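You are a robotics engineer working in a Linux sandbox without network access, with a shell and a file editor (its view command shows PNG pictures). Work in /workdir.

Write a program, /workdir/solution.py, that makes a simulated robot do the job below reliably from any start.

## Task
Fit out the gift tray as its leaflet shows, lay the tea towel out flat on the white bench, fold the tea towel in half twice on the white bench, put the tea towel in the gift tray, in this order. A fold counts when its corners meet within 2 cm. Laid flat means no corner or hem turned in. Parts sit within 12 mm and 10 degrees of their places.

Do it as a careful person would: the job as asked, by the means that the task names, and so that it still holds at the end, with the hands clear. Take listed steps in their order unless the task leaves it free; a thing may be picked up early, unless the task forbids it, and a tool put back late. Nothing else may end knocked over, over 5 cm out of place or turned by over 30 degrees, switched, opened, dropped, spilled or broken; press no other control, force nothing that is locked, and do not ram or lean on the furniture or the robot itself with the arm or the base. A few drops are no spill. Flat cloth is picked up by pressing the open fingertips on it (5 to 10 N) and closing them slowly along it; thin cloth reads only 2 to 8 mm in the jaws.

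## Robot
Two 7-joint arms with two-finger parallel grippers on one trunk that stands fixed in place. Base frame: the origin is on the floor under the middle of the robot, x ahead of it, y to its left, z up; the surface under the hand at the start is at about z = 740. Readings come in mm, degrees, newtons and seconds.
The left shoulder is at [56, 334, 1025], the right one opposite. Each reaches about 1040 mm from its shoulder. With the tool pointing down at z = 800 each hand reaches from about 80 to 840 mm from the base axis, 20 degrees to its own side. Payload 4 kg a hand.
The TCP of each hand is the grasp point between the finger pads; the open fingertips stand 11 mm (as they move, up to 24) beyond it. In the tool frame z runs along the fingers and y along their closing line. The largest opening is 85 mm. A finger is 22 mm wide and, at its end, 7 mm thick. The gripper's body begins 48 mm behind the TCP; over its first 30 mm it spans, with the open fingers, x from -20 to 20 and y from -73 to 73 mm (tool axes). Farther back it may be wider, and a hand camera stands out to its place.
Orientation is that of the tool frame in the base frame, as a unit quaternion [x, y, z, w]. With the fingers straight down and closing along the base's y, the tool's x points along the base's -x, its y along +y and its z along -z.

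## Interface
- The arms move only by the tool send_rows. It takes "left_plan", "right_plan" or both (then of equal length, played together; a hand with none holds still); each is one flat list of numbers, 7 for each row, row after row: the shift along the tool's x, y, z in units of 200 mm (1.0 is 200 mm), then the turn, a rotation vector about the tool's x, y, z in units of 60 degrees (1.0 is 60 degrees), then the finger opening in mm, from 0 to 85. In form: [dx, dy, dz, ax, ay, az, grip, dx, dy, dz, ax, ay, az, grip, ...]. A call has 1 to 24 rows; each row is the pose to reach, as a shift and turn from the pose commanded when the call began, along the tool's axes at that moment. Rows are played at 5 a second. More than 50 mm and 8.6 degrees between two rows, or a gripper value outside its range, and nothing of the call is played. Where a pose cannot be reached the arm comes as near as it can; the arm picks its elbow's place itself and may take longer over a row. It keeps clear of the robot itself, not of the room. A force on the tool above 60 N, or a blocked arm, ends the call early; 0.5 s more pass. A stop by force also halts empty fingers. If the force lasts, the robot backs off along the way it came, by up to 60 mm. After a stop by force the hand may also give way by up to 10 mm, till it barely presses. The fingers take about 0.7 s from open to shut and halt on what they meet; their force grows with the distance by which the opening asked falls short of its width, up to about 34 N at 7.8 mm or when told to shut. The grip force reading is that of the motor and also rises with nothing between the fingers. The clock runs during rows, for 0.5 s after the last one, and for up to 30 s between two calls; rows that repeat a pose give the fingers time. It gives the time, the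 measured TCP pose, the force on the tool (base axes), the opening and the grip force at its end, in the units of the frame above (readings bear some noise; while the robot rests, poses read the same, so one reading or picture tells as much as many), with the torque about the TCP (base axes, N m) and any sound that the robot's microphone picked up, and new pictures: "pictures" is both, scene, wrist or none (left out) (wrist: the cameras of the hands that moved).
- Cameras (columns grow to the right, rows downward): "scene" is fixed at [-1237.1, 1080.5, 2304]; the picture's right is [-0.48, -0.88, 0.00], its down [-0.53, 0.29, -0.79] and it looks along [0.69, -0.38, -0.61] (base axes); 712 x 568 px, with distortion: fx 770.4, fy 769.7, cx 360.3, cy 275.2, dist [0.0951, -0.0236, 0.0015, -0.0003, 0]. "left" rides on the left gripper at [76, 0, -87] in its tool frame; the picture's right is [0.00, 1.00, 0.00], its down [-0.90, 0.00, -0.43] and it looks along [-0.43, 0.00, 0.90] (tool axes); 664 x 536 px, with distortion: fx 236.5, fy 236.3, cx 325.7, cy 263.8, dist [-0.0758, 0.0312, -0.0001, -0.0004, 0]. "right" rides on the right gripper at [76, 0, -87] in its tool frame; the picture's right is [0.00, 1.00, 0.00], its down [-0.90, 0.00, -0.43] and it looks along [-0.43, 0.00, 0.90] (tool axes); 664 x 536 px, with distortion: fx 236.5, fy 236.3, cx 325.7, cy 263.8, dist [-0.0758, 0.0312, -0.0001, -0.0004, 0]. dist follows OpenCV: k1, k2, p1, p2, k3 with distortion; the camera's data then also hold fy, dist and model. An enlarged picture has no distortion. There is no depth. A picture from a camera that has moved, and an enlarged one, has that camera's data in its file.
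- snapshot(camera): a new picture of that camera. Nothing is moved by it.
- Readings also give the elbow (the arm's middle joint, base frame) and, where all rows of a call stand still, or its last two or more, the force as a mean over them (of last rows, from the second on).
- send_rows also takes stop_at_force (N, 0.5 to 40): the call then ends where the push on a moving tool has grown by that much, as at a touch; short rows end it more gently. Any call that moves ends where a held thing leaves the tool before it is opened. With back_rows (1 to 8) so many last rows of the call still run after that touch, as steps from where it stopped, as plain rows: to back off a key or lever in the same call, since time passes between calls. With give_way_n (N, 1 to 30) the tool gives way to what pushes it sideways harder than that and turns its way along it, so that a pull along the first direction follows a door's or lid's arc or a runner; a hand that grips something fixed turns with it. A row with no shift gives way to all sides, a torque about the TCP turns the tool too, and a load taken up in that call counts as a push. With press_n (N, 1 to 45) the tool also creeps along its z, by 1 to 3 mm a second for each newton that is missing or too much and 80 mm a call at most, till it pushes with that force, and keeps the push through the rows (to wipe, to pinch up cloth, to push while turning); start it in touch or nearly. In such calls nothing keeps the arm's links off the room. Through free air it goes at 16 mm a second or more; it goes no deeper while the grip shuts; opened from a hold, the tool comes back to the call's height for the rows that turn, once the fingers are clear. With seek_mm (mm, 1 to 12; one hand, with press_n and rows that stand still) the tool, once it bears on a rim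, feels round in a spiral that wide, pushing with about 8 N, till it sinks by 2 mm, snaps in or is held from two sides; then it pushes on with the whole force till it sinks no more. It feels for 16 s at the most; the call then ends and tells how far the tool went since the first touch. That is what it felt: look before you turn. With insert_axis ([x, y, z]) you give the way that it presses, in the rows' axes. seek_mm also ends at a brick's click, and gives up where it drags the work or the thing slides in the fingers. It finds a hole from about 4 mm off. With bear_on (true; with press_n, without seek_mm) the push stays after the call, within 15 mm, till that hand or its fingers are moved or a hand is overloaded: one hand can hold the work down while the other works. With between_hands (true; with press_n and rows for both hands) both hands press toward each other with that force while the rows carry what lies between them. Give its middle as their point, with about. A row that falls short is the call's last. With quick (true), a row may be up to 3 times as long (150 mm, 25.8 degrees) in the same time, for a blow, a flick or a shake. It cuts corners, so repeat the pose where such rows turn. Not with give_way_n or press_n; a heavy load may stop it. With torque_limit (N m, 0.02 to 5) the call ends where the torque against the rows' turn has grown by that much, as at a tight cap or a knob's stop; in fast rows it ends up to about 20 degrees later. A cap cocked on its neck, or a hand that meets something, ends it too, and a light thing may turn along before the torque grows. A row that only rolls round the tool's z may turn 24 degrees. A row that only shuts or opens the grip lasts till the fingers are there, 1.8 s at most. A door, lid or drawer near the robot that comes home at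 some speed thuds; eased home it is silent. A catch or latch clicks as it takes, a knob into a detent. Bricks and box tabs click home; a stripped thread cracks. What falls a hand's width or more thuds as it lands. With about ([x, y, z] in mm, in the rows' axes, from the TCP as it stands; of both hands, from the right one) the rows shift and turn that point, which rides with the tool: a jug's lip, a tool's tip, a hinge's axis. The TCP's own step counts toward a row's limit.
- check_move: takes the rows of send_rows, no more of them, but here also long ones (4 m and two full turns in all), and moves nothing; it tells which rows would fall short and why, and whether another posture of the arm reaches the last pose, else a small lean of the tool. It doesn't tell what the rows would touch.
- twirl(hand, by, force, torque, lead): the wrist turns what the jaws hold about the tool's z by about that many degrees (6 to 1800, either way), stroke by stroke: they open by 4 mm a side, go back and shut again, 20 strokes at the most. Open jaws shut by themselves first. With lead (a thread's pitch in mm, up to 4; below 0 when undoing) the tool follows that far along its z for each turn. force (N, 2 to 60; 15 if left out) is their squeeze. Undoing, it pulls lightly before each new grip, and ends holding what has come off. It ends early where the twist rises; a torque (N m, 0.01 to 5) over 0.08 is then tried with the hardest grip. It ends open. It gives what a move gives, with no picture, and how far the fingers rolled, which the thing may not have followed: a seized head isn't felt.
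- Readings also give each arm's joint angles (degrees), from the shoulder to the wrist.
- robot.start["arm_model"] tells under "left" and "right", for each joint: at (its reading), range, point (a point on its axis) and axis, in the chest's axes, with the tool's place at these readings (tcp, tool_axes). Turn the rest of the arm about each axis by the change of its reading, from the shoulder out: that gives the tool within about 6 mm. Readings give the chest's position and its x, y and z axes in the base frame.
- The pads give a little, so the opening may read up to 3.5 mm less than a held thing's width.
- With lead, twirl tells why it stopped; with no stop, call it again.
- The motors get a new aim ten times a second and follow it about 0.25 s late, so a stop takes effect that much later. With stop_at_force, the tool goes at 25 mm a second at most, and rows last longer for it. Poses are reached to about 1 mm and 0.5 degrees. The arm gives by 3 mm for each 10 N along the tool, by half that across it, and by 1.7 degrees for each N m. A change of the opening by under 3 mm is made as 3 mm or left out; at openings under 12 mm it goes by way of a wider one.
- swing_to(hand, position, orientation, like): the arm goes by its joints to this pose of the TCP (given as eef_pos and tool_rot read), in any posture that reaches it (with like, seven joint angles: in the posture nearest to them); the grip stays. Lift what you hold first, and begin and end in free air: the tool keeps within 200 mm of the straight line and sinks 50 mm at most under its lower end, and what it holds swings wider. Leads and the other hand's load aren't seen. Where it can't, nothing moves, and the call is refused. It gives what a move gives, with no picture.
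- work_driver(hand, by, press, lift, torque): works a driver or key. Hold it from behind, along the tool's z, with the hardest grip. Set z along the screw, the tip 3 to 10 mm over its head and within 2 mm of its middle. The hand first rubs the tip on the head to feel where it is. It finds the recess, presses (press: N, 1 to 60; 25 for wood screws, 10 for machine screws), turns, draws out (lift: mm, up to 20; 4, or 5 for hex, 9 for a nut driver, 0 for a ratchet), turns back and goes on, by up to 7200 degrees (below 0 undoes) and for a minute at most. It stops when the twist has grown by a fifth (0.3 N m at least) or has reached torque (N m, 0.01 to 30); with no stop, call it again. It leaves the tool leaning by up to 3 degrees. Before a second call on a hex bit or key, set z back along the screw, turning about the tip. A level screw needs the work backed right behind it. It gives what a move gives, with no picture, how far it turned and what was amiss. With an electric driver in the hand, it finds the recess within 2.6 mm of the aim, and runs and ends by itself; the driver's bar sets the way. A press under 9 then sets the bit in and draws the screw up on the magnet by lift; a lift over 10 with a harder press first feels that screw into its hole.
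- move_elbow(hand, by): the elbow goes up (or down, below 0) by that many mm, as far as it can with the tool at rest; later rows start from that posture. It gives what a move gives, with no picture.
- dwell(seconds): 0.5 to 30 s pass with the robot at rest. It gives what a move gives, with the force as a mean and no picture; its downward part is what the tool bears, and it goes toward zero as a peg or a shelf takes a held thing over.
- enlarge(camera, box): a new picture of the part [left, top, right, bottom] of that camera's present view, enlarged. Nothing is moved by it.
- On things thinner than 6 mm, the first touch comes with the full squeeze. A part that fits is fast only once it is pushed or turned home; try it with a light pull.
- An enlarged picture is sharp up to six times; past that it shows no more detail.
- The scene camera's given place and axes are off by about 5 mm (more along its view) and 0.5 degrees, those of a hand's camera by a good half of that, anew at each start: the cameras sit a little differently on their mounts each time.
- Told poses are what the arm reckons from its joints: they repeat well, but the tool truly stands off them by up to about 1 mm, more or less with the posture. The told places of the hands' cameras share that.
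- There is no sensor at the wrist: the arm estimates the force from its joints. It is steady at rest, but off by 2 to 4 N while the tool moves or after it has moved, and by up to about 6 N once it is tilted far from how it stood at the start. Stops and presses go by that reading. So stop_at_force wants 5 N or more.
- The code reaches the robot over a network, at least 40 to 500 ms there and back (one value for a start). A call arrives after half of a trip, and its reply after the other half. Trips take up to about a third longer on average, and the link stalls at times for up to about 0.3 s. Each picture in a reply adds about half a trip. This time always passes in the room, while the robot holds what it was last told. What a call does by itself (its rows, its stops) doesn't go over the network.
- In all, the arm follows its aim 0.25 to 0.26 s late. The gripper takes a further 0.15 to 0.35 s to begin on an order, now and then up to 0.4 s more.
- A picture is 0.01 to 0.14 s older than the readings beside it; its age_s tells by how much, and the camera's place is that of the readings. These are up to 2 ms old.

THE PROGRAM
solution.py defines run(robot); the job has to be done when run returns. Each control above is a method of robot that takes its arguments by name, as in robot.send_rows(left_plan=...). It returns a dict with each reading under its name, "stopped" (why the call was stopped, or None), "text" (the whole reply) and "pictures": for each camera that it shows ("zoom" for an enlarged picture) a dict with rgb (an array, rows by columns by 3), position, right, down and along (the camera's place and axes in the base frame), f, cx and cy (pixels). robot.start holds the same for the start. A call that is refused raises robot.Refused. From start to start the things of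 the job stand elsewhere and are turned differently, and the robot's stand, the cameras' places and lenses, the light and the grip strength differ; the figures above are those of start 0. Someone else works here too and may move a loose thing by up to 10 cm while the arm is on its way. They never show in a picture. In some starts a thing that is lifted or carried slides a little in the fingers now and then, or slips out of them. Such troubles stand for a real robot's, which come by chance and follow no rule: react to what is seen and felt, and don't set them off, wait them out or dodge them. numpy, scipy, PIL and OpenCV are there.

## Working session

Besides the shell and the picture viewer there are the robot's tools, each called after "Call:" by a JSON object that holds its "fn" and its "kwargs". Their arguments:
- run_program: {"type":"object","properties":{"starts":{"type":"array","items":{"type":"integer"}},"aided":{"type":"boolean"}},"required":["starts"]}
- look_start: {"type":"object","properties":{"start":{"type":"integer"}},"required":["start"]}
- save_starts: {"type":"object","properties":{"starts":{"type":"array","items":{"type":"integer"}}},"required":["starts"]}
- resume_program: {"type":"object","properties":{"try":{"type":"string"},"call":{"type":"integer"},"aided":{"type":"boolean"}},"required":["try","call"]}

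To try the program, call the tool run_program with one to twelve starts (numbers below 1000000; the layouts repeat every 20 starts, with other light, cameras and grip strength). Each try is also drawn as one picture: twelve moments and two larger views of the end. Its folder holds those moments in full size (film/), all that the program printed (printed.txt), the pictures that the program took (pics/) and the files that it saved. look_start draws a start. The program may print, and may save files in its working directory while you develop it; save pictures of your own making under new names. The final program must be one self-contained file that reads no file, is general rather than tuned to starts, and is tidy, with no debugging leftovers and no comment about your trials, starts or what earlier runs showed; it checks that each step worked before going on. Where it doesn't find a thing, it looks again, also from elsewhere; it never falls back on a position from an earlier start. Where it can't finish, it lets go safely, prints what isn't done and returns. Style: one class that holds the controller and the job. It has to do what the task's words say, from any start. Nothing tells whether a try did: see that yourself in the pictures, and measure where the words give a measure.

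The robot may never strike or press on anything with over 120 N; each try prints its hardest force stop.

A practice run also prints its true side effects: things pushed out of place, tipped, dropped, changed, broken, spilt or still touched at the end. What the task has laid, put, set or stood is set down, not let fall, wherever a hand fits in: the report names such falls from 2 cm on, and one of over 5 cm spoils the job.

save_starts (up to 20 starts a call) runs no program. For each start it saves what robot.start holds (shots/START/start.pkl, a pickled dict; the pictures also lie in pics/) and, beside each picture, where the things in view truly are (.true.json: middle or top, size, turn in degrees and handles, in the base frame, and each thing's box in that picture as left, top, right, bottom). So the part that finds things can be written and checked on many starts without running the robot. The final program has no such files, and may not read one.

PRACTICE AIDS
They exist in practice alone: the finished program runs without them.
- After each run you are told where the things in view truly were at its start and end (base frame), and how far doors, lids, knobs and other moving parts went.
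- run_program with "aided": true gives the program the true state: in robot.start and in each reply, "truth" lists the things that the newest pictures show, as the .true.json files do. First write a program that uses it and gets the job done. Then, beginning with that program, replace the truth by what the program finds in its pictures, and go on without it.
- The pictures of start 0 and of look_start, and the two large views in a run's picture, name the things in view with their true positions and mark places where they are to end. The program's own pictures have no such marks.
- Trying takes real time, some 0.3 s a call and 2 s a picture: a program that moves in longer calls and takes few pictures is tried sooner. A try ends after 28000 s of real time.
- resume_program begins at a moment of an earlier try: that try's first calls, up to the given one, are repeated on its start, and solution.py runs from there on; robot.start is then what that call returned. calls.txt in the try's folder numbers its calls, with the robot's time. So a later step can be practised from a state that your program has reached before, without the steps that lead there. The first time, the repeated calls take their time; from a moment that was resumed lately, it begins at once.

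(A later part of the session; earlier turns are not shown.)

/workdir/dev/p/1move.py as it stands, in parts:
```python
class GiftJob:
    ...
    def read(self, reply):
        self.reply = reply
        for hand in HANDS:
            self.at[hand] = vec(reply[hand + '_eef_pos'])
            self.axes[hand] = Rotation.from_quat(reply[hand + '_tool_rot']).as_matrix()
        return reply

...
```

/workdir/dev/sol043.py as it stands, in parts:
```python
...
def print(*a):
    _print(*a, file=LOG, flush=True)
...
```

```bash
cd /workdir; for s in 80 81 82 83 85 86 89 90 92 95 96 97; do echo == $s; grep -E '^(FLAT|FOLD|RELAID|SCOOP|STOWED|END)|TRIAL|hang|!!' runs/053_start$s/log.txt | sed 's/ hem .*//' | cut -c1-170; done
```

```text
== 80
END bench t129 232 56 484.00000000000006
#124 t258 !! the tea towel wasn't pinched up
FLAT t835 foot [-20. 452.] 0.98 middle err [[-16,-1],[19,-1]]
      hang [-2,-21,-15] [-6,-6,-15] | [-305,-15,0] [-309,0,0] z [26,11,11,26]
FOLD1 t874 [315,216] true lower-upper [0,9] [-5,5]
#382 TRIAL (20, 18, 48, 7) seen 25 upper 272 lower 277 BOTH w4.1 [1,10] [-4,6]
#389 TRIAL (20, 18, 68, 15) seen 59 upper 238 lower 240 BOTH w5.1 [0,9] [-2,6]
      hang [16,26,-3] [7,-7,-15] | [9,34,11] [0,1,-1] z [31,28,27,42]
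FOLD2 t929 [6, 10, 8, 3, 9, 8] halves [4,4] [4,9] sides [-1,-2] [-1,3] size [214,163] quarter [7,3,155,213]
SCOOP 47 w 2.7 3.7 [3,3,8] [1,18,-1] | [-2,-13,10] [-4,2,1]
STOWED t968 [10, 30, 18, 12, 17, 22] halves [-1,5] [-8,29] sides [-3,-17] [-10,7] [[110,42,1],[109,47,10],[99,54,8],[107,25,8]] 766.0
FLAT t1304 foot [-21.  453.9] 0.99 middle err [[-18,1],[19,4]]
      hang [11,-18,-14] [5,-2,-16] | [-305,-10,13] [-311,6,11] z [40,24,13,27]
FOLD1 t1342 [312,213] true lower-upper [10,9] [4,6]
#585 TRIAL (11.5, 18, 68, 7) seen 60 upper 241 lower 240 BOTH w4.1 [4,12] [5,6]
      hang [3,6,-6] [-5,3,-10] | [17,58,37] [9,55,33] z [44,34,1,7]
FOLD2 t1381 [5, 53, 48, 36, 41, 47] halves [36,37] [-1,5] sides [48,-1] [11,-33] size [216,174] quarter [34,1,142,218]
== 81
END bench t198 183 2 486.0
FLAT t632 foot [ 21.  342.1] 1.0 middle err [[-20,1],[19,-1]]
      hang [-8,-7,-10] [-3,-42,-13] | [-314,8,3] [-309,-27,0] z [12,25,22,12]
FOLD1 t672 [316,217] true lower-upper [-5,5] [-4,7]
#297 TRIAL (11.5, 18, 48, 7) seen 41 upper 267 lower 273 BOTH w10.5 [-3,3] [-9,4]
      hang [-159,-91,-11] [-73,-97,-26] | [-4,51,12] [82,45,-3] z [1,27,15,4]
#309 t716 !! far from folded
== 82
END bench t253 180 104 468.0
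#218 t509 !! the tea towel lies out of reach
#221 t514 !! the tea towel lies out of reach
#224 t518 !! the tea towel lies out of reach
FLAT t567 foot [ -2.  381.8] 0.99 middle err [[-20,1],[17,2]]
      hang [20,-9,-15] [30,-41,-39] | [-315,12,15] [-305,-20,-9] z [10,25,40,1]
FOLD1 t630 [328,227] true lower-upper [22,11] [25,41]
#267 t630 !! fold 1 bad
#382 t899 !! the hanging tea towel's lowest corner wasn't gripped
FLAT t1313 foot [ -2.  381.8] 0.99 middle err [[-20,3],[16,2]]
      hang [17,-5,-13] [21,-45,-41] | [-310,19,20] [-306,-21,-8] z [1,42,22,9]
FOLD1 t1385 [329,227] true lower-upper [22,6] [24,40]
#581 TRIAL (20, 18, 68, 7) seen 65 upper 249 lower 240 BOTH w4.0 [21,5] [31,39]
#588 TRIAL (13, 0, 68, 7) seen 0 upper 192 lower 181 BOTH w4.3 [23,3] [36,33]
== 83
END bench t327 182 155 470.0
FLAT t671 foot [ 14.  369.4] 0.99 middle err [[-18,0],[16,1]]
      hang [-2,-11,-13] [-11,-39,-13] | [-303,15,1] [-312,-13,1] z [26,13,14,27]
FOLD1 t736 [312,216] true lower-upper [0,9] [-10,7]
#328 TRIAL (20, 18, 68, 7) seen 43 upper 255 lower 275 BOTH w9.9 [1,7] [-19,3]
#335 TRIAL (13, 0, 48, 7) seen 0 upper 247 lower 259 BOTH w8.5 [-2,8] [-14,5]
      hang [-91,-117,-14] [-124,-88,-48] | [11,48,34] [-22,77,0] z [15,1,1,49]
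#346 t795 !! far from folded
FLAT t1168 foot [ 14.  369.4] 0.98 middle err [[-18,0],[18,1]]
      hang [17,-22,-28] [10,-33,-40] | [-307,12,2] [-314,1,-10] z [41,1,11,39]
FOLD1 t1229 [318,229] true lower-upper [17,17] [11,40]
#524 TRIAL (11.5, 18, 48, 7) seen 38 upper 272 lower 273 BOTH w2.4 [15,22] [16,39]
      hang [29,-6,-3] [48,-24,21] | [5,61,12] [24,43,36] z [16,37,1,4]
FOLD2 t1271 [54, 33, 13, 45, 32, 49] halves [24,23] [48,-24] sides [-2,7] [22,-40] size [238,170] quarter [11,44,159,196]
      hang [33,2,-2] [37,-29,-1] | [10,69,36] [14,38,37] z [39,38,1,3]
RELAID 47 t1303 [43, 48, 32, 60, 54, 66] halves [37,31] [40,-5] sides [22,-19] [25,-55] size [240,182] quarter [49,1,136,245]
SCOOP 47 w 2.4 3.1 [40,31,0] [33,1,-10] | [28,-25,10] [21,-55,0]
STOWED t1336 [31, 43, 61, 65, 62, 82] halves [42,8] [30,-1] sides [32,-53] [20,-62] [[94,7,11],[124,6,1],[104,68,1],[62,60,10]] 763.0
== 85
END bench t198 282 58 473.99999999999994
FLAT t467 foot [ 15.  401.5] 0.99 middle err [[-18,-2],[19,1]]
      hang [24,1,-6] [31,-40,-38] | [-313,13,17] [-306,-28,-15] z [39,1,16,22]
FOLD1 t506 [326,226] true lower-upper [26,1] [26,36]
#228 TRIAL (11.5, 18, 48, 7) seen 43 upper 272 lower 271 BOTH w2.5 [26,0] [28,40]
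#235 TRIAL (20, 18, 68, 7) seen 69 upper 215 lower 203 BOTH w3.9 [26,2] [39,34]
      hang [0,2,-21] [26,-33,22] | [-7,50,-5] [19,15,38] z [39,61,23,44]
FOLD2 t571 [39, 29, 30, 35, 15, 12] halves [-2,29] [26,-29] sides [-14,25] [14,-33] size [226,168] quarter [5,12,164,216]
      hang [-15,37,0] [37,-22,12] | [-16,76,5] [36,17,17] z [6,18,1,1]
RELAID 47 t601 [38, 65, 32, 62, 34, 34] halves [-5,65] [34,-17] sides [-3,31] [36,-51] size [226,184] quarter [-1,1,187,205]
SCOOP 47 w 3.1 3.6 [-13,64,0] [32,-7,-20] | [-5,23,22] [40,-48,2]
STOWED t635 [39, 37, 16, 65, 37, 29] halves [-15,34] [34,-18] sides [-14,-3] [35,-55] [[70,30,10],[104,12,1],[69,67,7],[84,33,1]] 773.0
== 86
END bench t212 181 3 484.0
== 89
END bench t210 182 153 476.0
FLAT t432 foot [ 14.  345.4] 0.99 middle err [[-19,-1],[21,0]]
      hang [2,-2,-10] [-2,-30,-11] | [-312,16,-1] [-316,-12,-2] z [23,13,11,22]
FOLD1 t498 [314,216] true lower-upper [3,8] [-4,5]
#216 TRIAL (20, 18, 68, 15) seen 66 upper 233 lower 244 BOTH w5.6 [0,8] [-11,4]
#223 TRIAL (20, 18, 48, 7) seen 93 upper 197 lower 202 BOTH w6.0 [-4,7] [-9,4]
      hang [-2,4,0] [-2,-9,-18] | [2,20,13] [2,7,-5] z [44,44,39,57]
FOLD2 t561 [3, 5, 9, 9, 12, 6] halves [1,3] [2,5] sides [-3,7] [-2,9] size [217,161] quarter [3,5,158,213]
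#242 t579 !! the tea towel was lost on the way
FLAT t832 foot [ 14.  345.4] 1.0 middle err [[-18,1],[11,5]]
      hang [-3,-19,-14] [1,-40,-20] | [-311,12,6] [-307,-9,0] z [11,31,25,11]
FOLD1 t898 [316,217] true lower-upper [-2,10] [-2,16]
#367 TRIAL (20, 18, 48, 7) seen 42 upper 260 lower 261 BOTH w4.4 [-2,9] [-3,16]
      hang [5,13,0] [7,-29,-15] | [-1,52,19] [1,10,4] z [11,26,7,7]
FOLD2 t945 [29, 6, 1, 27, 7, 29] halves [3,6] [9,14] sides [-7,-7] [-1,1] size [216,163] quarter [10,1,154,214]
      hang [19,67,0] [8,-25,-17] | [5,100,29] [-6,8,12] z [13,30,1,1]
RELAID 47 t978 [28, 14, 10, 31, 5, 36] halves [11,8] [9,16] sides [-6,-15] [-8,-7] size [221,163] quarter [27,18,132,204]
SCOOP 47 w 6.4 4.4 [12,5,3] [13,-2,-17] | [-2,-7,19] [-1,-14,-1]
STOWED t1018 [28, 39, 12, 67, 48, 37] halves [23,-32] [3,16] sides [17,-60] [-3,-12] [[89,1,3],[86,-15,26],[69,45,1],[92,13,2]] 789.0
== 90
   #152 stopped: in row 4 (left hand): the force on the tool changed by as much as was asked
END bench t388 182 105 444.0
FLAT t1013 foot [-21.  425.9] 1.0 middle err [[-18,1],[21,0]]
      hang [-1,-33,-15] [-3,-41,-13] | [-310,1,-3] [-312,-7,-1] z [26,11,10,23]
FOLD1 t1075 [316,217] true lower-upper [-1,12] [-4,8]
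#512 TRIAL (13, 0, 68, 7) seen 0 upper 263 lower 270 BOTH w8.8 [-1,11] [-8,4]
      hang [4,20,0] [-11,-17,-33] | [5,37,32] [-10,0,-1] z [9,9,8,41]
FOLD2 t1116 [8, 30, 24, 11, 11, 25] halves [4,3] [-12,28] sides [5,-22] [-11,3] size [220,166] quarter [24,1,142,218]
      hang [6,16,0] [-16,-53,-8] | [-9,78,8] [-31,9,0] z [1,1,1,9]
RELAID 47 t1148 [67, 38, 36, 22, 71, 34] halves [-4,67] [-17,33] sides [-9,34] [-22,0] size [228,171] quarter [31,9,141,222]
SCOOP 47 w 2.0 2.8 [-12,66,0] [-17,32,-5] | [-17,33,8] [-22,-1,3]
STOWED t1180 [165, 186, 28, 32, 192, 161] halves [-144,61] [-159,85] sides [-17,-23] [-32,1] [[106,53,4],[-38,114,59],[-70,115,53],[89,30,4]] 803.0
== 92
END bench t236 233 5 482.0
FLAT t706 foot [ 15.  357.5] 1.0 middle err [[-18,0],[18,0]]
      hang [-7,-15,-14] [-1,-22,-14] | [-315,-3,-1] [-309,-10,-1] z [8,22,23,9]
FOLD1 t748 [316,217] true lower-upper [-6,7] [-5,7]
#323 TRIAL (20, 18, 68, 15) seen 62 upper 241 lower 243 BOTH w4.4 [-3,4] [-5,6]
#330 TRIAL (13, 0, 68, 15) seen 0 upper 216 lower 215 BOTH w10.5 [-7,5] [-6,6]
      hang [-136,-120,-35] [-100,-106,-26] | [-3,10,-9] [33,24,0] z [1,27,36,1]
FOLD2 t805 [105, 142, 42, 24, 120, 133] halves [-142,-13] [-105,2] sides [-13,20] [24,35] size [233,189] quarter [0,14,162,222]
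      hang [-138,-85,0] [-101,-89,0] | [-10,35,0] [27,31,0] z [1,1,1,1]
RELAID 35 t852 [110, 127, 45, 9, 114, 122] halves [-124,-29] [-109,16] sides [-5,-1] [10,44] size [229,200] quarter [1,3,159,227]
SCOOP 35 w 2.7 3.6 [-122,-49,0] [-99,-4,-8] | [-11,-2,8] [12,43,0]
STOWED t886 [193, 214, 28, 17, 210, 198] halves [-201,12] [-187,-7] sides [-15,-4] [-1,-23] [[-88,28,59],[99,35,9],[114,39,1],[-87,51,75]] 819.0
FLAT t1234 foot [ 15.  357.5] 0.97 middle err [[-18,0],[17,2]]
      hang [24,-10,-12] [18,-44,-36] | [-309,1,14] [-315,-33,-10] z [37,1,11,23]
FOLD1 t1277 [326,227] true lower-upper [25,3] [19,43]
#533 TRIAL (20, 18, 68, 7) seen 69 upper 257 lower 255 BOTH w3.1 [21,6] [23,42]
      hang [12,2,-22] [36,-19,13] | [-26,44,-19] [-2,23,16] z [11,24,8,30]
FOLD2 t1323 [44, 26, 58, 5, 48, 29] halves [10,24] [39,-21] sides [-32,49] [-3,4] size [228,169] quarter [-2,36,174,194]
      hang [-1,-22,-24] [41,-20,4] | [-45,33,-9] [-3,35,19] z [16,20,1,25]
RELAID 35 t1372 [42, 43, 52, 30, 48, 14] halves [-2,43] [41,-11] sides [-46,24] [-3,-30] size [228,181] quarter [0,2,182,207]
SCOOP 35 w 2.1 4.0 [-13,39,0] [41,-1,1] | [-55,11,5] [-1,-29,6]
== 95
END bench t196 280 154 490.0
== 96
END bench t208 232 104 486.0
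#107 t236 !! the tea towel wasn't pinched up
FLAT t474 foot [ 17.  321.7] 1.0 middle err [[-19,1],[20,0]]
      hang [20,4,-8] [21,-26,-25] | [-313,-7,6] [-312,-37,-11] z [27,2,13,21]
FOLD1 t537 [328,217] true lower-upper [20,4] [15,19]
#225 TRIAL (11.5, 18, 48, 7) seen 54 upper 279 lower 280 BOTH w2.5 [20,4] [19,22]
      hang [1,-12,-9] [22,-16,13] | [-9,48,12] [12,44,34] z [22,35,1,10]
FOLD2 t584 [26, 31, 14, 40, 27, 13] halves [2,31] [21,-16] sides [-12,7] [7,-40] size [221,178] quarter [19,20,160,200]
      hang [4,-10,-2] [15,-13,-2] | [-14,45,6] [-3,42,6] z [9,7,1,3]
RELAID 47 t617 [13, 25, 15, 33, 33, 8] halves [-1,25] [13,-2] sides [-12,-6] [2,-33] size [219,178] quarter [29,1,151,216]
SCOOP 47 w 2.5 3.9 [-4,25,0] [10,5,-3] | [-7,-12,6] [7,-32,3]
STOWED t651 [117, 134, 21, 25, 138, 112] halves [-117,11] [-104,32] sides [1,-21] [14,0] [[88,36,3],[-16,68,46],[-30,68,67],[87,57,1]] 811.0
#309 t744 !! the hanging tea towel's lowest corner wasn't gripped
== 97
   #27 stopped: in row 3 (left hand): the force on the tool changed by as much as was asked
END bench t194 233 4 486.0
FLAT t379 foot [ 24.  362.4] 1.0 middle err [[-19,0],[20,0]]
      hang [-3,-3,-11] [3,-41,-10] | [-315,18,-1] [-309,-20,0] z [22,11,11,21]
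FOLD1 t417 [316,217] true lower-upper [-1,5] [0,4]
#206 TRIAL (20, 18, 48, 7) seen 47 upper 258 lower 263 BOTH w4.7 [0,6] [-5,1]
#213 TRIAL (13, 0, 48, 15) seen 0 upper 237 lower 236 BOTH w4.7 [-2,6] [-1,2]
      hang [-1,5,2] [-1,-14,-10] | [19,37,55] [19,18,43] z [8,10,53,63]
FOLD2 t474 [4, 7, 40, 40, 36, 44] halves [-1,4] [-1,4] sides [18,-36] [18,-36] size [225,174] quarter [35,1,141,229]
      hang [5,21,0] [-7,-16,-27] | [10,77,45] [-2,40,18] z [1,1,19,46]
RELAID 47 t503 [28, 22, 27, 30, 8, 53] halves [3,28] [-6,22] sides [11,-24] [2,-30] size [220,175] quarter [48,1,127,226]
SCOOP 47 w 6.5 3.6 [4,27,0] [-5,18,-13] | [13,-24,17] [4,-33,4]
STOWED t533 [9, 25, 66, 34, 42, 57] halves [1,-9] [-5,25] sides [-5,-66] [-11,-32] [[124,47,1],[125,38,2],[114,6,7],[119,-19,8]] 770.0
FLAT t733 foot [ 24.  362.4] 1.0 middle err [[-18,1],[19,0]]
      hang [-3,-11,-10] [-3,-31,-10] | [-312,6,1] [-312,-14,1] z [21,11,12,22]
FOLD1 t771 [318,217] true lower-upper [-2,5] [-6,3]
#363 TRIAL (20, 18, 68, 7) seen 46 upper 255 lower 263 BOTH w11.2 [-1,3] [-9,3]
      hang [-127,-121,-25] [-123,-64,-41] | [2,34,16] [6,91,0] z [26,1,1,42]
#374 t814 !! far from folded
FLAT t1073 foot [ 24.  362.4] 1.0 middle err [[-16,0],[19,0]]
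      hang [30,-16,-16] [26,-42,-38] | [-309,-4,14] [-313,-30,-8] z [9,25,39,1]
FOLD1 t1111 [331,229] true lower-upper [32,12] [53,8]
#505 t1111 !! fold 1 bad
```

```bash
cd /workdir; cat > dev/t54.py <<'EOF'
import re,glob,sys,numpy as np
for f in sorted(sum([glob.glob('runs/%s_start*/log.txt'%r) for r in sys.argv[1:]],[])):
    L=open(f).read().split('\n'); c=None
    for i,l in enumerate(L):
        m=re.search(r'look.*\| \S+ (\[\[.*\]\]) ',l)
        if m: c=np.array(eval(m[1]),float)
        if l.startswith('FLAT'): st=1; 
        elif l.startswith('FOLD1'): st=2
        m=re.search(r'pinch l \[(-?\d+),(-?\d+)\] y(\d+) l(\d+) z(\S+) w(\S+)>(\S+) r \[(-?\d+),(-?\d+)\] y(\d+) l(\d+) z(\S+) w(\S+)>(\S+)',l)
        if not m: continue
        prev=[x for x in L[:i] if x.startswith(('FLAT','FOLD','STOW','RETRY','TRUED')) or '!!' in x]
        if not prev or not prev[-1].startswith('FLAT'): continue
        o=np.argsort(-c[:,0]); far,nr=c[o[:2],:2],c[o[2:],:2]
        out=[]
        for hem,p in ((far,m.group(1,2)),(nr,m.group(8,9))):
            hem=hem[np.argsort(hem[:,1])]; u=hem[1]-hem[0]; n=np.linalg.norm(u); u/=n; d=np.array(p,float)-hem.mean(0)
            out.append('len %d off %+.0f in %.0f'%(n,d@u,abs(d@(u[1],-u[0]))))
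        nxt=[x for x in L[i:i+14] if 'hang' in x or x.startswith('FOLD1')]
        print(f[5:16],' | '.join(out),'lean',m[4],m[11],'w',m[7],m[14],'||',re.sub(r'\|.*','',nxt[0]).strip() if nxt and 'hang' in nxt[0] else '',nxt[-1].split('upper')[-1] if nxt else '')
EOF
python3 dev/t54.py 051 052 053
```

```text
052_start60 len 403 off +11 in 8 | len 431 off -0 in 20 lean 0 0 w 2.4 2.4 ||   [44,-15] [25,2]
052_start60 len 423 off -6 in 15 | len 433 off -2 in 24 lean 0 0 w 2.4 2.4 ||   [-2,-6] [0,-1]
052_start61 len 429 off +0 in 20 | len 435 off -0 in 18 lean 0 0 w 2.7 2.4 ||   [1,-6] [2,0]
052_start63 len 406 off -11 in 24 | len 410 off -1 in 4 lean 0 0 w 2.8 2.8 ||   [-11,-3] [-21,-5]
052_start63 len 403 off -0 in 11 | len 395 off -19 in 22 lean 0 0 w 2.4 2.8 ||   [35,-17] [22,-7]
052_start64 len 433 off +3 in 20 | len 434 off +1 in 20 lean 0 0 w 2.4 2.7 ||   [-2,-1] [1,-2]
052_start64 len 430 off +1 in 19 | len 425 off +0 in 12 lean 0 0 w 2.7 2.7 ||   [6,-2] [7,-11]
052_start66 len 418 off +1 in 16 | len 429 off +3 in 15 lean 2 0 w 2.5 2.5 ||   [-10,-1] [-2,-2]
052_start66 len 428 off +5 in 17 | len 432 off +2 in 17 lean 6 0 w 2.5 2.5 ||   [-7,3] [-4,1]
052_start68 len 429 off +0 in 18 | len 426 off +1 in 14 lean 7 0 w 2.4 2.4 ||   [13,-4] [6,-3]
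052_start69 len 400 off -14 in 17 | len 403 off -15 in 16 lean 2 0 w 2.4 2.4 ||   [6,-4] [5,-2]
052_start69 len 409 off -8 in 20 | len 414 off -10 in 10 lean 1 0 w 2.4 2.4 ||   [3,-5] [7,-25]
052_start71 len 422 off -7 in 13 | len 430 off -1 in 18 lean 0 0 w 2.3 2.9 ||   [-17,-14] [-4,-6]
052_start71 len 426 off -2 in 20 | len 430 off +1 in 19 lean 0 0 w 2.3 2.9 ||   [17,-8] [15,13]
052_start71 len 427 off -2 in 17 | len 436 off +2 in 20 lean 0 0 w 2.9 2.3 ||   [-8,-1] [-4,-3]
052_start72 len 429 off -0 in 19 | len 432 off -1 in 16 lean 0 0 w 2.9 2.3 ||   [-5,0] [-2,-3]
052_start76 len 423 off -1 in 19 | len 423 off -4 in 17 lean 9 0 w 2.0 2.4 ||   [3,6] [12,-16]
052_start77 len 434 off -1 in 17 | len 433 off +1 in 19 lean 0 0 w 2.9 2.9 ||   [4,-3] [16,-38]
052_start77 len 428 off +2 in 18 | len 427 off +1 in 18 lean 0 0 w 2.9 2.9 ||   [-11,2] [-9,-1]
052_start77 len 434 off +2 in 18 | len 428 off -3 in 18 lean 0 0 w 2.9 2.9 ||  
052_start79 len 435 off +1 in 17 | len 434 off +2 in 25 lean 0 0 w 2.9 2.9 ||  
052_start79 len 431 off -2 in 18 | len 425 off -2 in 18 lean 0 0 w 2.9 2.9 ||  
053_start80 len 426 off +3 in 16 | len 435 off +3 in 14 lean 0 0 w 2.4 2.4 || hang [-2,-21,-15] [-6,-6,-15]       hang [16,26,-3] [7,-7,-15] | [9,34,11] [0,1,-1] z [31,28,27,42]
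053_start80 len 426 off +2 in 18 | len 432 off +8 in 17 lean 0 0 w 2.7 2.7 || hang [11,-18,-14] [5,-2,-16]       hang [3,6,-6] [-5,3,-10] | [17,58,37] [9,55,33] z [44,34,1,7]
053_start81 len 426 off +5 in 18 | len 432 off +2 in 21 lean 0 0 w 2.8 2.5 || hang [-8,-7,-10] [-3,-42,-13]       hang [-159,-91,-11] [-73,-97,-26] | [-4,51,12] [82,45,-3] z [1,27,15,4]
053_start82 len 422 off -3 in 22 | len 429 off +4 in 18 lean 0 1 w 2.3 2.9 || hang [20,-9,-15] [30,-41,-39]  [22,11] [25,41]
053_start82 len 425 off +4 in 21 | len 424 off +6 in 18 lean 0 4 w 2.9 2.3 || hang [17,-5,-13] [21,-45,-41]  [22,6] [24,40]
053_start83 len 383 off -21 in 15 | len 386 off -16 in 18 lean 0 2 w 2.4 2.7 || hang [-2,-11,-13] [-11,-39,-13]       hang [-91,-117,-14] [-124,-88,-48] | [11,48,34] [-22,77,0] z [15,1,1,49]
053_start83 len 389 off -14 in 23 | len 390 off -15 in 17 lean 0 2 w 2.4 2.7 || hang [17,-22,-28] [10,-33,-40]       hang [33,2,-2] [37,-29,-1] | [10,69,36] [14,38,37] z [39,38,1,3]
053_start85 len 432 off +1 in 17 | len 431 off +4 in 21 lean 0 0 w 2.8 2.5 || hang [24,1,-6] [31,-40,-38]       hang [-15,37,0] [37,-22,12] | [-16,76,5] [36,17,17] z [6,18,1,1]
053_start89 len 385 off -21 in 17 | len 389 off -20 in 21 lean 0 3 w 2.4 2.4 || hang [2,-2,-10] [-2,-30,-11]       hang [-2,4,0] [-2,-9,-18] | [2,20,13] [2,7,-5] z [44,44,39,57]
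053_start89 len 381 off -21 in 18 | len 395 off -2 in 5 lean 2 1 w 2.8 2.4 || hang [-3,-19,-14] [1,-40,-20]       hang [19,67,0] [8,-25,-17] | [5,100,29] [-6,8,12] z [13,30,1,1]
053_start90 len 427 off +1 in 19 | len 430 off +4 in 21 lean 0 1 w 2.4 2.4 || hang [-1,-33,-15] [-3,-41,-13]       hang [6,16,0] [-16,-53,-8] | [-9,78,8] [-31,9,0] z [1,1,1,9]
053_start92 len 434 off +3 in 18 | len 432 off +1 in 18 lean 0 0 w 2.7 2.7 || hang [-7,-15,-14] [-1,-22,-14]       hang [-138,-85,0] [-101,-89,0] | [-10,35,0] [27,31,0] z [1,1,1,1]
053_start92 len 428 off +2 in 17 | len 427 off +4 in 17 lean 0 0 w 2.7 2.3 || hang [24,-10,-12] [18,-44,-36]       hang [-1,-22,-24] [41,-20,4] | [-45,33,-9] [-3,35,19] z [16,20,1,25]
053_start96 len 423 off -3 in 19 | len 429 off +1 in 17 lean 2 0 w 2.8 2.8 || hang [20,4,-8] [21,-26,-25]       hang [4,-10,-2] [15,-13,-2] | [-14,45,6] [-3,42,6] z [9,7,1,3]
053_start97 len 433 off +4 in 18 | len 429 off +4 in 20 lean 0 0 w 2.9 2.9 || hang [-3,-3,-11] [3,-41,-10]       hang [5,21,0] [-7,-16,-27] | [10,77,45] [-2,40,18] z [1,1,19,46]
053_start97 len 436 off +4 in 20 | len 432 off +5 in 19 lean 0 0 w 2.3 2.9 || hang [-3,-11,-10] [-3,-31,-10]       hang [-127,-121,-25] [-123,-64,-41] | [2,34,16] [6,91,0] z [26,1,1,42]
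053_start97 len 432 off +4 in 17 | len 433 off +5 in 20 lean 0 0 w 2.9 2.9 || hang [30,-16,-16] [26,-42,-38]  [32,12] [53,8]
```

```bash
cd /workdir; for s in 86 95 80; do echo == $s; sed -n '/^END/,$p' runs/053_start$s/log.txt | grep -vE 'stretch|  low |grab' | cut -c1-175 | head -75; done
```

```text
== 86
END bench t212 181 3 484.0
#96 t214 lookl [194,213] a-6 []  m3 | 0.24 [[278,336,1],[183,229,1],[398,189,17],[335,357,1]] [143,180,60,219,190,198]
#100   pinch l [225,232] y246 l0 z1 w6.5>4.4
#152 t337 lookr [256,475] a-6 ['324/104']  m8 | 0.57 [[288,204,1],[59,547,52],[258,348,1],[17,39,1]] [415,391,317,286,147,512]
#156   pinch r [248,227] y215 l0 z-1 w4.4>3.6
      LAY -1
#166 t377 lookl [246,446] a0 ['427/1', '406/22'] n[64,83] m10 | 0.8 [[63,50,2],[42,445,27],[242,462,1],[254,28,1]] [396,434,192,202,449,468]
   #170 stopped: in row 3 (left hand): the held thing left the tool
#170   pinch l [223,421] y180 l0 z-1 w1.5>0.0 r [239,70] y178 l0 z-1 w1.2>0.3
#174   pinch l [221,412] y179 l0 z-2 w3.6>3.6 r [235,78] y178 l1 z-2 w8.0>7.1
      LAY 1
   #182 short left [463. 405. 771.] for [463. 395. 770.] [-25.  37. -18. 123.  40.  15. -24.]
   #182 short right [473. 101. 774.] for [467. 113. 768.] [ 61.  58.  30.  71. -28.  59. -33.]
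#187 t434 lookl [303,426] a-1 ['357/71', '427/1'] n[18,14] m14 | 0.9 [[22,42,1],[38,476,7],[328,452,1],[289,121,1]] [434,333,278,291,511,434]
#191   pinch l [50,431] y178 l16 z1 w2.7>2.7 r [40,82] y178 l0 z-1 w3.2>3.2
      LAY -1
#201 t475 lookl [306,452] a0 ['403/25', '405/23'] n[4,7] m15 | 0.98 [[-1,46,1],[1,455,1],[312,464,3],[274,72,1]] [409,393,276,311,522,470]
#205   pinch l [9,411] y169 l25 z4 w4.4>4.4 r [16,88] y181 l0 z-1 w2.4>2.4
      LAY -1
#215 t515 lookl [291,418] a0 ['414/16', '337/91'] n[0,34] m14 | 0.81 [[12,58,1],[28,453,2],[272,480,1],[251,88,2]] [395,392,240,245,495,427]
#219   pinch l [275,431] y185 l0 z-1 w7.1>2.7 r [263,118] y173 l0 z-1 w4.1>2.4
      LAY 1
#234 t563 lookl [309,452] a-1 ['418/13', '421/7'] n[4,10] m15 | 0.97 [[20,36,3],[33,463,9],[339,454,1],[299,49,1]] [427,406,279,306,525,492]
      MEND x314 gap 13
#238   pinch l [319,398] y178 l11 z1 w2.7>3.2 r [311,92] y175 l0 z-1 w4.8>4.1
#247 t598 lookl [312,440] a-1 ['418/13', '421/7'] n[8,2] m15 | 0.97 [[25,28,2],[45,453,9],[346,440,1],[313,35,1]] [425,406,288,301,522,496]
      MEND x324 gap 13
   #251 stopped: in row 6 (right hand): the held thing left the tool
#251   pinch l [328,390] y179 l14 z1 w2.4>2.4 r [325,72] y175 l0 z-1 w7.1>0.0
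#255   pinch r [322,79] y175 l0 z-1 w4.1>3.2
#266 t661 lookl [312,431] a-3 ['399/29', '423/5'] n[7,4] m14 | 0.94 [[36,16,3],[56,444,8],[360,425,1],[335,41,1]] [428,384,300,304,521,490]
      MEND x331 gap 15
#270   pinch l [334,372] y171 l28 z4 w4.1>3.6 r [328,80] y178 l0 z-1 w10.4>3.2
#277 t692 lookl [307,429] a-3 ['331/97', '425/3'] n[11,8] m15 | 0.92 [[43,15,3],[67,445,9],[372,411,1],[326,70,9]] [430,344,288,306,514,455]
#281   pinch l [73,403] y170 l14 z1 w2.7>2.7 r [56,54] y185 l0 z-1 w2.7>2.7
      LAY -1
#292 t735 lookl [303,418] a0 ['416/12', '387/41'] n[5,27] m15 | 0.93 [[12,45,1],[7,462,1],[312,462,1],[273,57,1]] [417,406,261,305,513,484]
#296   pinch l [12,414] y166 l27 z4 w4.4>3.2
#337 t850 lookr [231,477] a6 ['117/311', '375/53']  m6 | 0.51 [[260,200,1],[57,555,50],[240,369,1],[74,41,1]] [411,367,244,265,170,516]
#341   pinch r [65,86] y166 l0 z-1 w6.8>5.3
#347   pinch l [202,354] y142 l0 z-0 w3.6>3.2
      LAY -1
#359 t908 lookl [249,402] a0 ['398/30', '345/83'] n[77,83] m9 | 0.73 [[236,76,8],[256,448,12],[63,430,13],[47,72,8]] [372,358,189,193,394,430]
#363   pinch l [238,409] y182 l0 z-1 w2.7>2.7
#423 t1068 lookr [221,469] a-4 ['236/192']  m7 | 0.48 [[241,223,1],[56,556,67],[255,361,14],[88,51,1]] [386,352,230,283,139,510]
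#427   pinch r [83,96] y162 l0 z-1 w11.6>11.2
#433   pinch l [215,344] y134 l0 z-1 w2.7>2.7
      LAY -1
#448 t1128 lookl [243,449] a-1 ['428/0', '346/82'] n[79,65] m10 | 0.81 [[229,30,1],[256,459,11],[61,441,7],[40,87,3]] [429,354,197,195,444,430]
   #452 stopped: in row 3 (left hand): the held thing left the tool
#452   pinch l [236,419] y180 l0 z-1 w0.9>0.3 r [213,72] y178 l1 z-1 w0.0>0.0
#456   pinch l [234,410] y180 l0 z-1 w6.8>6.5 r [211,79] y179 l1 z-2 w7.1>7.1
      LAY 1
#469 t1188 lookl [306,438] a1 ['385/43', '423/5'] n[5,14] m15 | 0.94 [[336,42,7],[335,447,6],[26,448,1],[46,21,8]] [405,427,290,309,510,514]
      MEND x320 gap 4
#473   pinch l [318,385] y185 l11 z0 w6.0>2.0 r [318,108] y189 l0 z-1 w2.0>0.9
#482 t1223 lookl [303,421] a2 ['410/18', '409/19'] n[1,4] m15 | 0.92 [[380,21,7],[358,431,4],[44,418,1],[71,3,7]] [410,415,309,314,520,515]
#486   pinch l [336,384] y178 l18 z3 w6.5>2.4 r [345,60] y204 l0 z-1 w2.4>2.4
      LAY 1
#499 t1269 lookl [308,430] a2 ['392/36', '419/9'] n[-1,-2] m15 | 0.94 [[360,53,4],[340,446,4],[26,433,1],[49,10,7]] [393,423,313,314,505,524]
      MEND x318 gap 1
#503   pinch l [320,390] y180 l11 z1 w2.4>2.4 r [322,94] y203 l0 z-1 w4.1>3.6
#512 t1303 lookl [303,426] a1 ['387/41', '424/4'] n[8,-1] m15 | 0.92 [[360,47,4],[342,429,6],[36,437,1],[52,8,7]] [382,429,310,306,507,511]
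      MEND x321 gap 3
#516   pinch l [324,374] y183 l12 z1 w2.4>2.4 r [323,86] y205 l0 z-1 w4.1>3.6
#525 t1337 lookl [309,422] a-1 ['385/43', '424/4'] n[5,2] m15 | 0.92 [[359,34,4],[355,416,7],[45,437,1],[50,8,7]] [382,429,310,310,510,509]
      MEND x324 gap 7
#529   pinch l [333,362] y179 l15 z1 w8.8>2.4 r [318,72] y207 l0 z-1 w3.2>3.2
#538 t1373 lookl [305,416] a-1 ['385/43', '418/10'] n[16,-1] m15 | 0.9 [[356,20,4],[357,403,8],[56,432,1],[46,5,8]] [383,427,310,302,509,505]
TIME UP
== 95
END bench t196 280 154 490.0
#97 t198 lookl [205,223] a2 []  m6 | 0.27 [[168,288,1],[100,159,1],[326,182,43],[234,343,1]] [145,190,85,231,194,227]
#101   pinch l [225,301] y135 l0 z0 w10.9>10.2
#145 t306 lookr [231,513] a0 ['449/17']  m8 | 0.53 [[227,381,5],[-26,49,-11],[251,172,1],[61,545,51]] [417,421,237,303,210,507]
#149   pinch r [219,199] y209 l21 z2 w3.2>2.6
      LAY -1
#160 t342 lookl [152,432] a0 ['432/0']  m5 | 0.52 [[149,465,4],[153,27,9],[-19,38,-159],[-4,452,-159]] [438,414,223,240,486,483]
#164   pinch l [134,413] y182 l1 z-1 w2.6>1.9 r [132,73] y176 l0 z-1 w3.2>3.2
      LAY 1
#177 t388 lookl [268,433] a2 ['426/2']  m15 | 0.91 [[259,471,5],[278,37,1],[-18,26,-31],[-10,459,-47]] [434,433,274,297,525,513]
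#181   pinch l [248,421] y186 l0 z-1 w2.9>2.9 r [256,83] y184 l10 z-0 w3.5>3.5
      LAY 1
#194 t433 lookl [266,434] a1 ['429/1']  m15 | 0.91 [[265,474,6],[275,42,1],[-18,31,-32],[-9,464,-46]] [432,433,279,295,527,510]
#198   pinch l [249,426] y182 l0 z-1 w2.9>2.6 r [253,84] y182 l9 z-0 w3.2>3.8
      LAY 1
#211 t479 lookl [263,433] a1 ['426/2']  m15 | 0.89 [[256,472,7],[273,42,1],[-18,28,-36],[-11,460,-49]] [430,432,273,293,523,507]
#215   pinch l [241,422] y183 l0 z-1 w2.9>2.9 r [251,84] y182 l10 z0 w2.9>2.9
      LAY 1
#228 t523 lookl [264,432] a0 ['423/5']  m15 | 0.89 [[268,469,5],[272,42,2],[-18,35,-38],[-8,470,-45]] [427,435,280,292,521,513]
#232   pinch l [250,421] y178 l0 z-1 w3.5>3.2 r [251,85] y182 l10 z0 w1.9>1.9
      LAY 1
#245 t569 lookl [266,432] a0 ['426/2']  m15 | 0.92 [[271,474,6],[272,46,2],[-18,38,-36],[-14,471,-38]] [428,433,288,292,524,513]
#249   pinch l [23,432] y180 l0 z-1 w1.9>1.9
#285 t671 lookr [181,537] a1 ['155/273', '117/311']  m4 | 0.4 [[182,358,5],[66,37,1],[154,199,1],[59,551,53]] [341,368,233,184,161,516]
#289   pinch r [57,76] y216 l0 z-1 w2.9>2.9
#295   pinch l [157,393] y246 l0 z-1 w2.6>2.6
      LAY -1
#311 t735 lookl [166,424] a0 ['405/23']  m4 | 0.5 [[83,400,22],[50,42,11],[177,63,1],[117,470,1]] [359,411,80,129,350,433]
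#315   pinch l [106,420] y189 l0 z-1 w3.5>3.5 r [153,102] y189 l0 z-1 w3.2>3.2
      LAY 1
   #323 short left [504. 553. 770.] for [504. 542. 768.] [-38.  46. -18.  96.  23.  40.   5.]
   #323 short right [503. 256. 767.] for [497. 267. 770.] [ 66.  72.  29.  38. -16.  66. -51.]
#328 t780 lookl [252,417] a0 ['362/66']  m14 | 0.79 [[-2,478,-26],[-5,53,-50],[258,64,1],[235,437,1]] [425,373,242,268,489,455]
#332   pinch l [20,438] y178 l0 z-1 w2.9>2.6
#393 t943 lookr [169,542] a-0 ['213/215']  m4 | 0.35 [[54,559,62],[224,188,5],[65,39,8],[194,407,4]] [412,389,214,217,522,221]
#397   pinch r [192,214] y210 l21 z2 w2.9>2.9
      LAY -1
#408 t983 lookl [160,399] a0 ['128/300', '186/242']  m3 | 0.49 [[17,447,16],[38,46,31],[145,49,3],[140,440,3]] [401,391,123,110,418,407]
#412   pinch l [34,411] y248 l0 z-0 w3.5>3.5
#450 t1091 lookr [195,536] a-4 ['192/236', '201/227']  m4 | 0.42 [[59,551,89],[228,215,9],[79,40,10],[207,371,6]] [384,354,247,229,517,157]
#454   pinch r [195,234] y220 l23 z2 w6.4>2.9
      LAY -1
#468 t1132 lookl [187,423] a-1 ['423/5', '408/20'] n[119,180] m4 | 0.52 [[38,443,28],[37,39,27],[129,11,2],[201,429,6]] [404,424,165,99,442,423]
#472   pinch l [176,392] y167 l0 z-1 w3.2>2.9 r [123,49] y167 l8 z-0 w2.9>2.9
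      LAY 1
#486 t1178 lookl [268,434] a-1 ['426/2']  m15 | 0.9 [[-2,477,-25],[-5,56,-46],[266,31,2],[272,464,1]] [421,433,275,276,521,495]
#490   pinch l [258,419] y187 l0 z-1 w7.7>1.9 r [244,70] y180 l7 z0 w2.9>2.9
      LAY 1
#504 t1225 lookl [262,432] a0 ['427/1']  m15 | 0.88 [[-3,462,-42],[-13,33,-37],[271,33,3],[267,464,1]] [429,431,273,286,511,515]
#508   pinch l [246,419] y179 l0 z-1 w3.8>4.5 r [253,72] y183 l9 z1 w2.9>2.9
      LAY 1
#521 t1270 lookl [266,432] a0 ['424/4']  m15 | 0.91 [[-8,471,-30],[-13,45,-40],[270,37,3],[266,468,1]] [426,431,275,286,516,508]
#525   pinch l [257,418] y189 l0 z-1 w3.2>3.2 r [248,79] y180 l7 z-0 w3.5>3.2
      LAY 1
#538 t1314 lookl [264,430] a0 ['421/7']  m15 | 0.91 [[-6,463,-36],[-14,33,-34],[275,37,2],[268,464,2]] [430,427,276,291,511,516]
TIME UP
== 80
END bench t129 232 56 484.00000000000006
#70 t131 lookl [250,212] a-7 []  m4 | 0.27 [[147,318,1],[79,189,1],[315,194,1],[223,366,1]] [145,195,89,236,208,228]
#74   pinch l [211,326] y126 l0 z1 w3.7>3.1
#113 t233 lookr [289,543] a0 ['237/191']  m6 | 0.43 [[268,362,6],[69,43,1],[203,197,1],[60,552,72]] [376,389,289,204,177,514]
      [div [441  77 742] y-59 t90]
   #117 stopped: in row 6 (right hand): the held thing left the tool
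#118   pinch r [108,27] y269 l0 z1 w0.0>0.0
   #121 stopped: in row 2 (right hand): the held thing left the tool
   #123 stopped: in row 6 (right hand): the held thing left the tool
#124   pinch r [108,28] y270 l0 z1 w0.0>0.0
#124 t258 !! the tea towel wasn't pinched up
#133 t282 lookl [205,130] a11 []  m2 | 0.17 [[202,225,5],[164,151,1],[214,192,3],[154,223,37]] [83,75,57,64,35,81]
#137   pinch l [243,244] y94 l0 z0 w7.1>6.5
#190 t416 lookr [231,507] a-6 ['431/3']  m8 | 0.54 [[63,546,72],[242,189,12],[41,17,1],[286,371,5]] [403,430,291,264,534,187]
#194   pinch r [46,61] y326 l0 z-1 w11.6>11.2
#200   pinch l [246,346] y143 l0 z-1 w6.8>4.1
      LAY -1
#211 t464 lookl [328,442] a0 ['443/10', '383/45'] n[17,95] m11 | 0.8 [[277,451,3],[226,23,17],[45,48,3],[34,413,2]] [431,365,245,183,465,434]
      [div [448  81 742] y-95 t90]
#215   pinch l [258,404] y176 l0 z-1 w10.5>4.1 r [225,45] y153 l8 z2 w2.0>2.0
      LAY 1
      [div [460  68 742] y-98 t90]
      [tray [431 -87 755] y-92 t0]
#228 t501 lookl [305,429] a-1 ['413/15', '426/5'] n[8,23] m15 | 0.95 [[333,477,5],[312,64,12],[25,48,1],[30,481,1]] [413,433,303,287,528,503]
#232   pinch l [46,436] y179 l2 z-1 w6.5>2.7 r [39,96] y180 l0 z-1 w2.7>3.1
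      LAY -1
#242 t540 lookl [306,428] a0 ['423/5', '369/59'] n[1,17] m15 | 0.94 [[304,483,7],[289,53,6],[8,65,1],[2,461,1]] [430,396,302,281,512,498]
   #246 stopped: in row 6 (left hand): the held thing left the tool
#246   pinch l [290,444] y181 l0 z-1 w2.0>0.0 r [282,95] y164 l0 z-1 w2.4>2.4
#250   pinch l [289,438] y181 l0 z-1 w2.7>2.7
      LAY 1
#263 t590 lookl [312,458] a0 ['399/29', '423/5'] n[6,10] m16 | 0.96 [[356,435,9],[338,35,6],[33,39,1],[49,472,1]] [400,433,309,305,511,523]
      MEND x327 gap 0
#267   pinch l [329,381] y173 l1 z-1 w3.1>2.7 r [326,88] y170 l0 z-1 w8.8>8.8
#276 t623 lookl [311,463] a-0 ['387/41', '423/5'] n[12,7] m16 | 0.95 [[364,435,11],[349,42,5],[40,44,1],[59,476,1]] [393,432,307,309,507,521]
      MEND x336 gap 2
#280   pinch l [340,380] y174 l5 z0 w2.0>1.7 r [334,96] y174 l0 z-0 w2.7>2.7
#289 t654 lookl [307,430] a-4 ['407/21', '422/6'] n[4,5] m15 | 0.97 [[385,449,9],[358,42,7],[48,56,1],[74,483,1]] [407,427,312,310,517,524]
      STROKE smooth l[360,439]+[5,13] r[340,55]+[4,-14]
#296 t672 lookl [309,473] a-3 ['434/9', '424/4'] n[0,-1] m16 | 0.99 [[388,461,9],[359,33,7],[46,56,1],[76,483,1]] [428,428,312,313,530,531]
      MEND x354 gap 9
#300   pinch l [367,407] y171 l15 z2 w2.7>2.7 r [343,84] y174 l0 z-1 w3.1>2.7
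#309 t705 lookl [307,469] a-3 ['427/16', '425/3'] n[7,-1] m16 | 0.98 [[395,454,9],[360,30,7],[50,53,1],[90,483,1]] [425,431,306,310,529,527]
#313   pinch l [102,437] y166 l1 z-1 w6.1>2.4 r [68,101] y180 l0 z-1 w2.7>2.4
      LAY -1
#323 t745 lookl [336,470] a0 ['426/3', '397/31'] n[-2,10] m16 | 0.96 [[311,475,9],[311,46,7],[5,50,5],[15,435,1]] [429,385,298,306,523,488]
      MEND x23 gap 7
#327   pinch l [16,392] y172 l12 z0 w4.4>2.4 r [24,112] y177 l1 z-1 w2.4>2.4
#336 t777 lookl [336,470] a0 ['416/12', '409/19'] n[-1,7] m16 | 0.96 [[309,459,11],[295,42,7],[-15,53,5],[15,451,1]] [417,399,294,310,519,495]
#340   pinch l [290,415] y174 l0 z-1 w3.1>3.1 r [278,86] y175 l0 z-1 w3.1>2.7
      LAY 1
#354 t820 lookl [312,471] a0 ['423/5', '420/8'] n[8,4] m16 | 0.97 [[333,468,14],[334,43,9],[26,47,6],[33,473,1]] [425,426,300,308,521,524]
      STROKE smooth l[52,458]+[-8,8] r[43,61]+[-4,-8]
#361 t835 lookl [313,472] a0 ['423/5', '427/2'] n[2,2] m16 | 0.98 [[334,469,13],[334,43,10],[22,42,3],[27,477,1]] [426,435,307,312,528,531]
FLAT t835 foot [-20. 452.] 0.98 middle err [[-16,-1],[19,-1]]
#365   pinch l [318,259] y178 l0 z-1 w2.4>2.4 r [39,262] y178 l0 z-1 w2.4>2.4
      hang [-2,-21,-15] [-6,-6,-15] | [-305,-15,0] [-309,0,0] z [26,11,11,26]
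#377 t874 lookl [315,216] a0 ['213/215', '213/215']  m8 | 0.51 [[331,318,12],[331,327,1],[17,324,1],[22,319,3]] [14,7,309,314,314,309]
FOLD1 t874 [315,216] true lower-upper [0,9] [-5,5]
#381   pinch r [175,120] y270 l0 z-1 w2.7>2.7 l [172,307] y270 l17 z4 w4.1>4.1
#382 TRIAL (20, 18, 48, 7) seen 25 upper 272 lower 277 BOTH w4.1 [1,10] [-4,6] hem [407,383] turn 0.0
#388   pinch l [174,305] y270 l17 z-3 w6.8>5.1
#389 TRIAL (20, 18, 68, 15) seen 59 upper 238 lower 240 BOTH w5.1 [0,9] [-2,6] hem [407,383] turn 0.0
      hang [16,26,-3] [7,-7,-15] | [9,34,11] [0,1,-1] z [31,28,27,42]
#400 t929 lookl [214,163] a-5 ['213/215']  m3 | 0.26 [[316,273,1],[320,277,5],[319,280,6],[315,271,9]] [6,10,8,3,9,8]
FOLD2 t929 [6, 10, 8, 3, 9, 8] halves [4,4] [4,9] sides [-1,-2] [-1,3] size [214,163] quarter [7,3,155,213]
SCOOP 47 w 2.7 3.7 [3,3,8] [1,18,-1] | [-2,-13,10] [-4,2,1]
   refused swing_to it found no way there; nothing moved
STOWED t968 [10, 30, 18, 12, 17, 22] halves [-1,5] [-8,29] sides [-3,-17] [-10,7] [[110,42,1],[109,47,10],[99,54,8],[107,25,8]] 766.0
#427   pinch l [194,-179] y270 l0 z-3 w10.9>10.5
   #430 short right [ 458.  -78. 1238.] for [ 472.   -1. 1301.] [  -3.   43. -116.   63. -110. -117.  175.]
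#481 t1104 lookr [236,485] a-3 ['106/322', '368/60']  m8 | 0.54 [[268,363,12],[79,61,34],[275,205,1],[65,546,92]] [356,410,284,245,158,488]
#485   pinch r [79,95] y311 l0 z-0 w3.1>2.7
#491   pinch l [230,348] y137 l0 z-1 w3.1>2.7
      LAY -1
```

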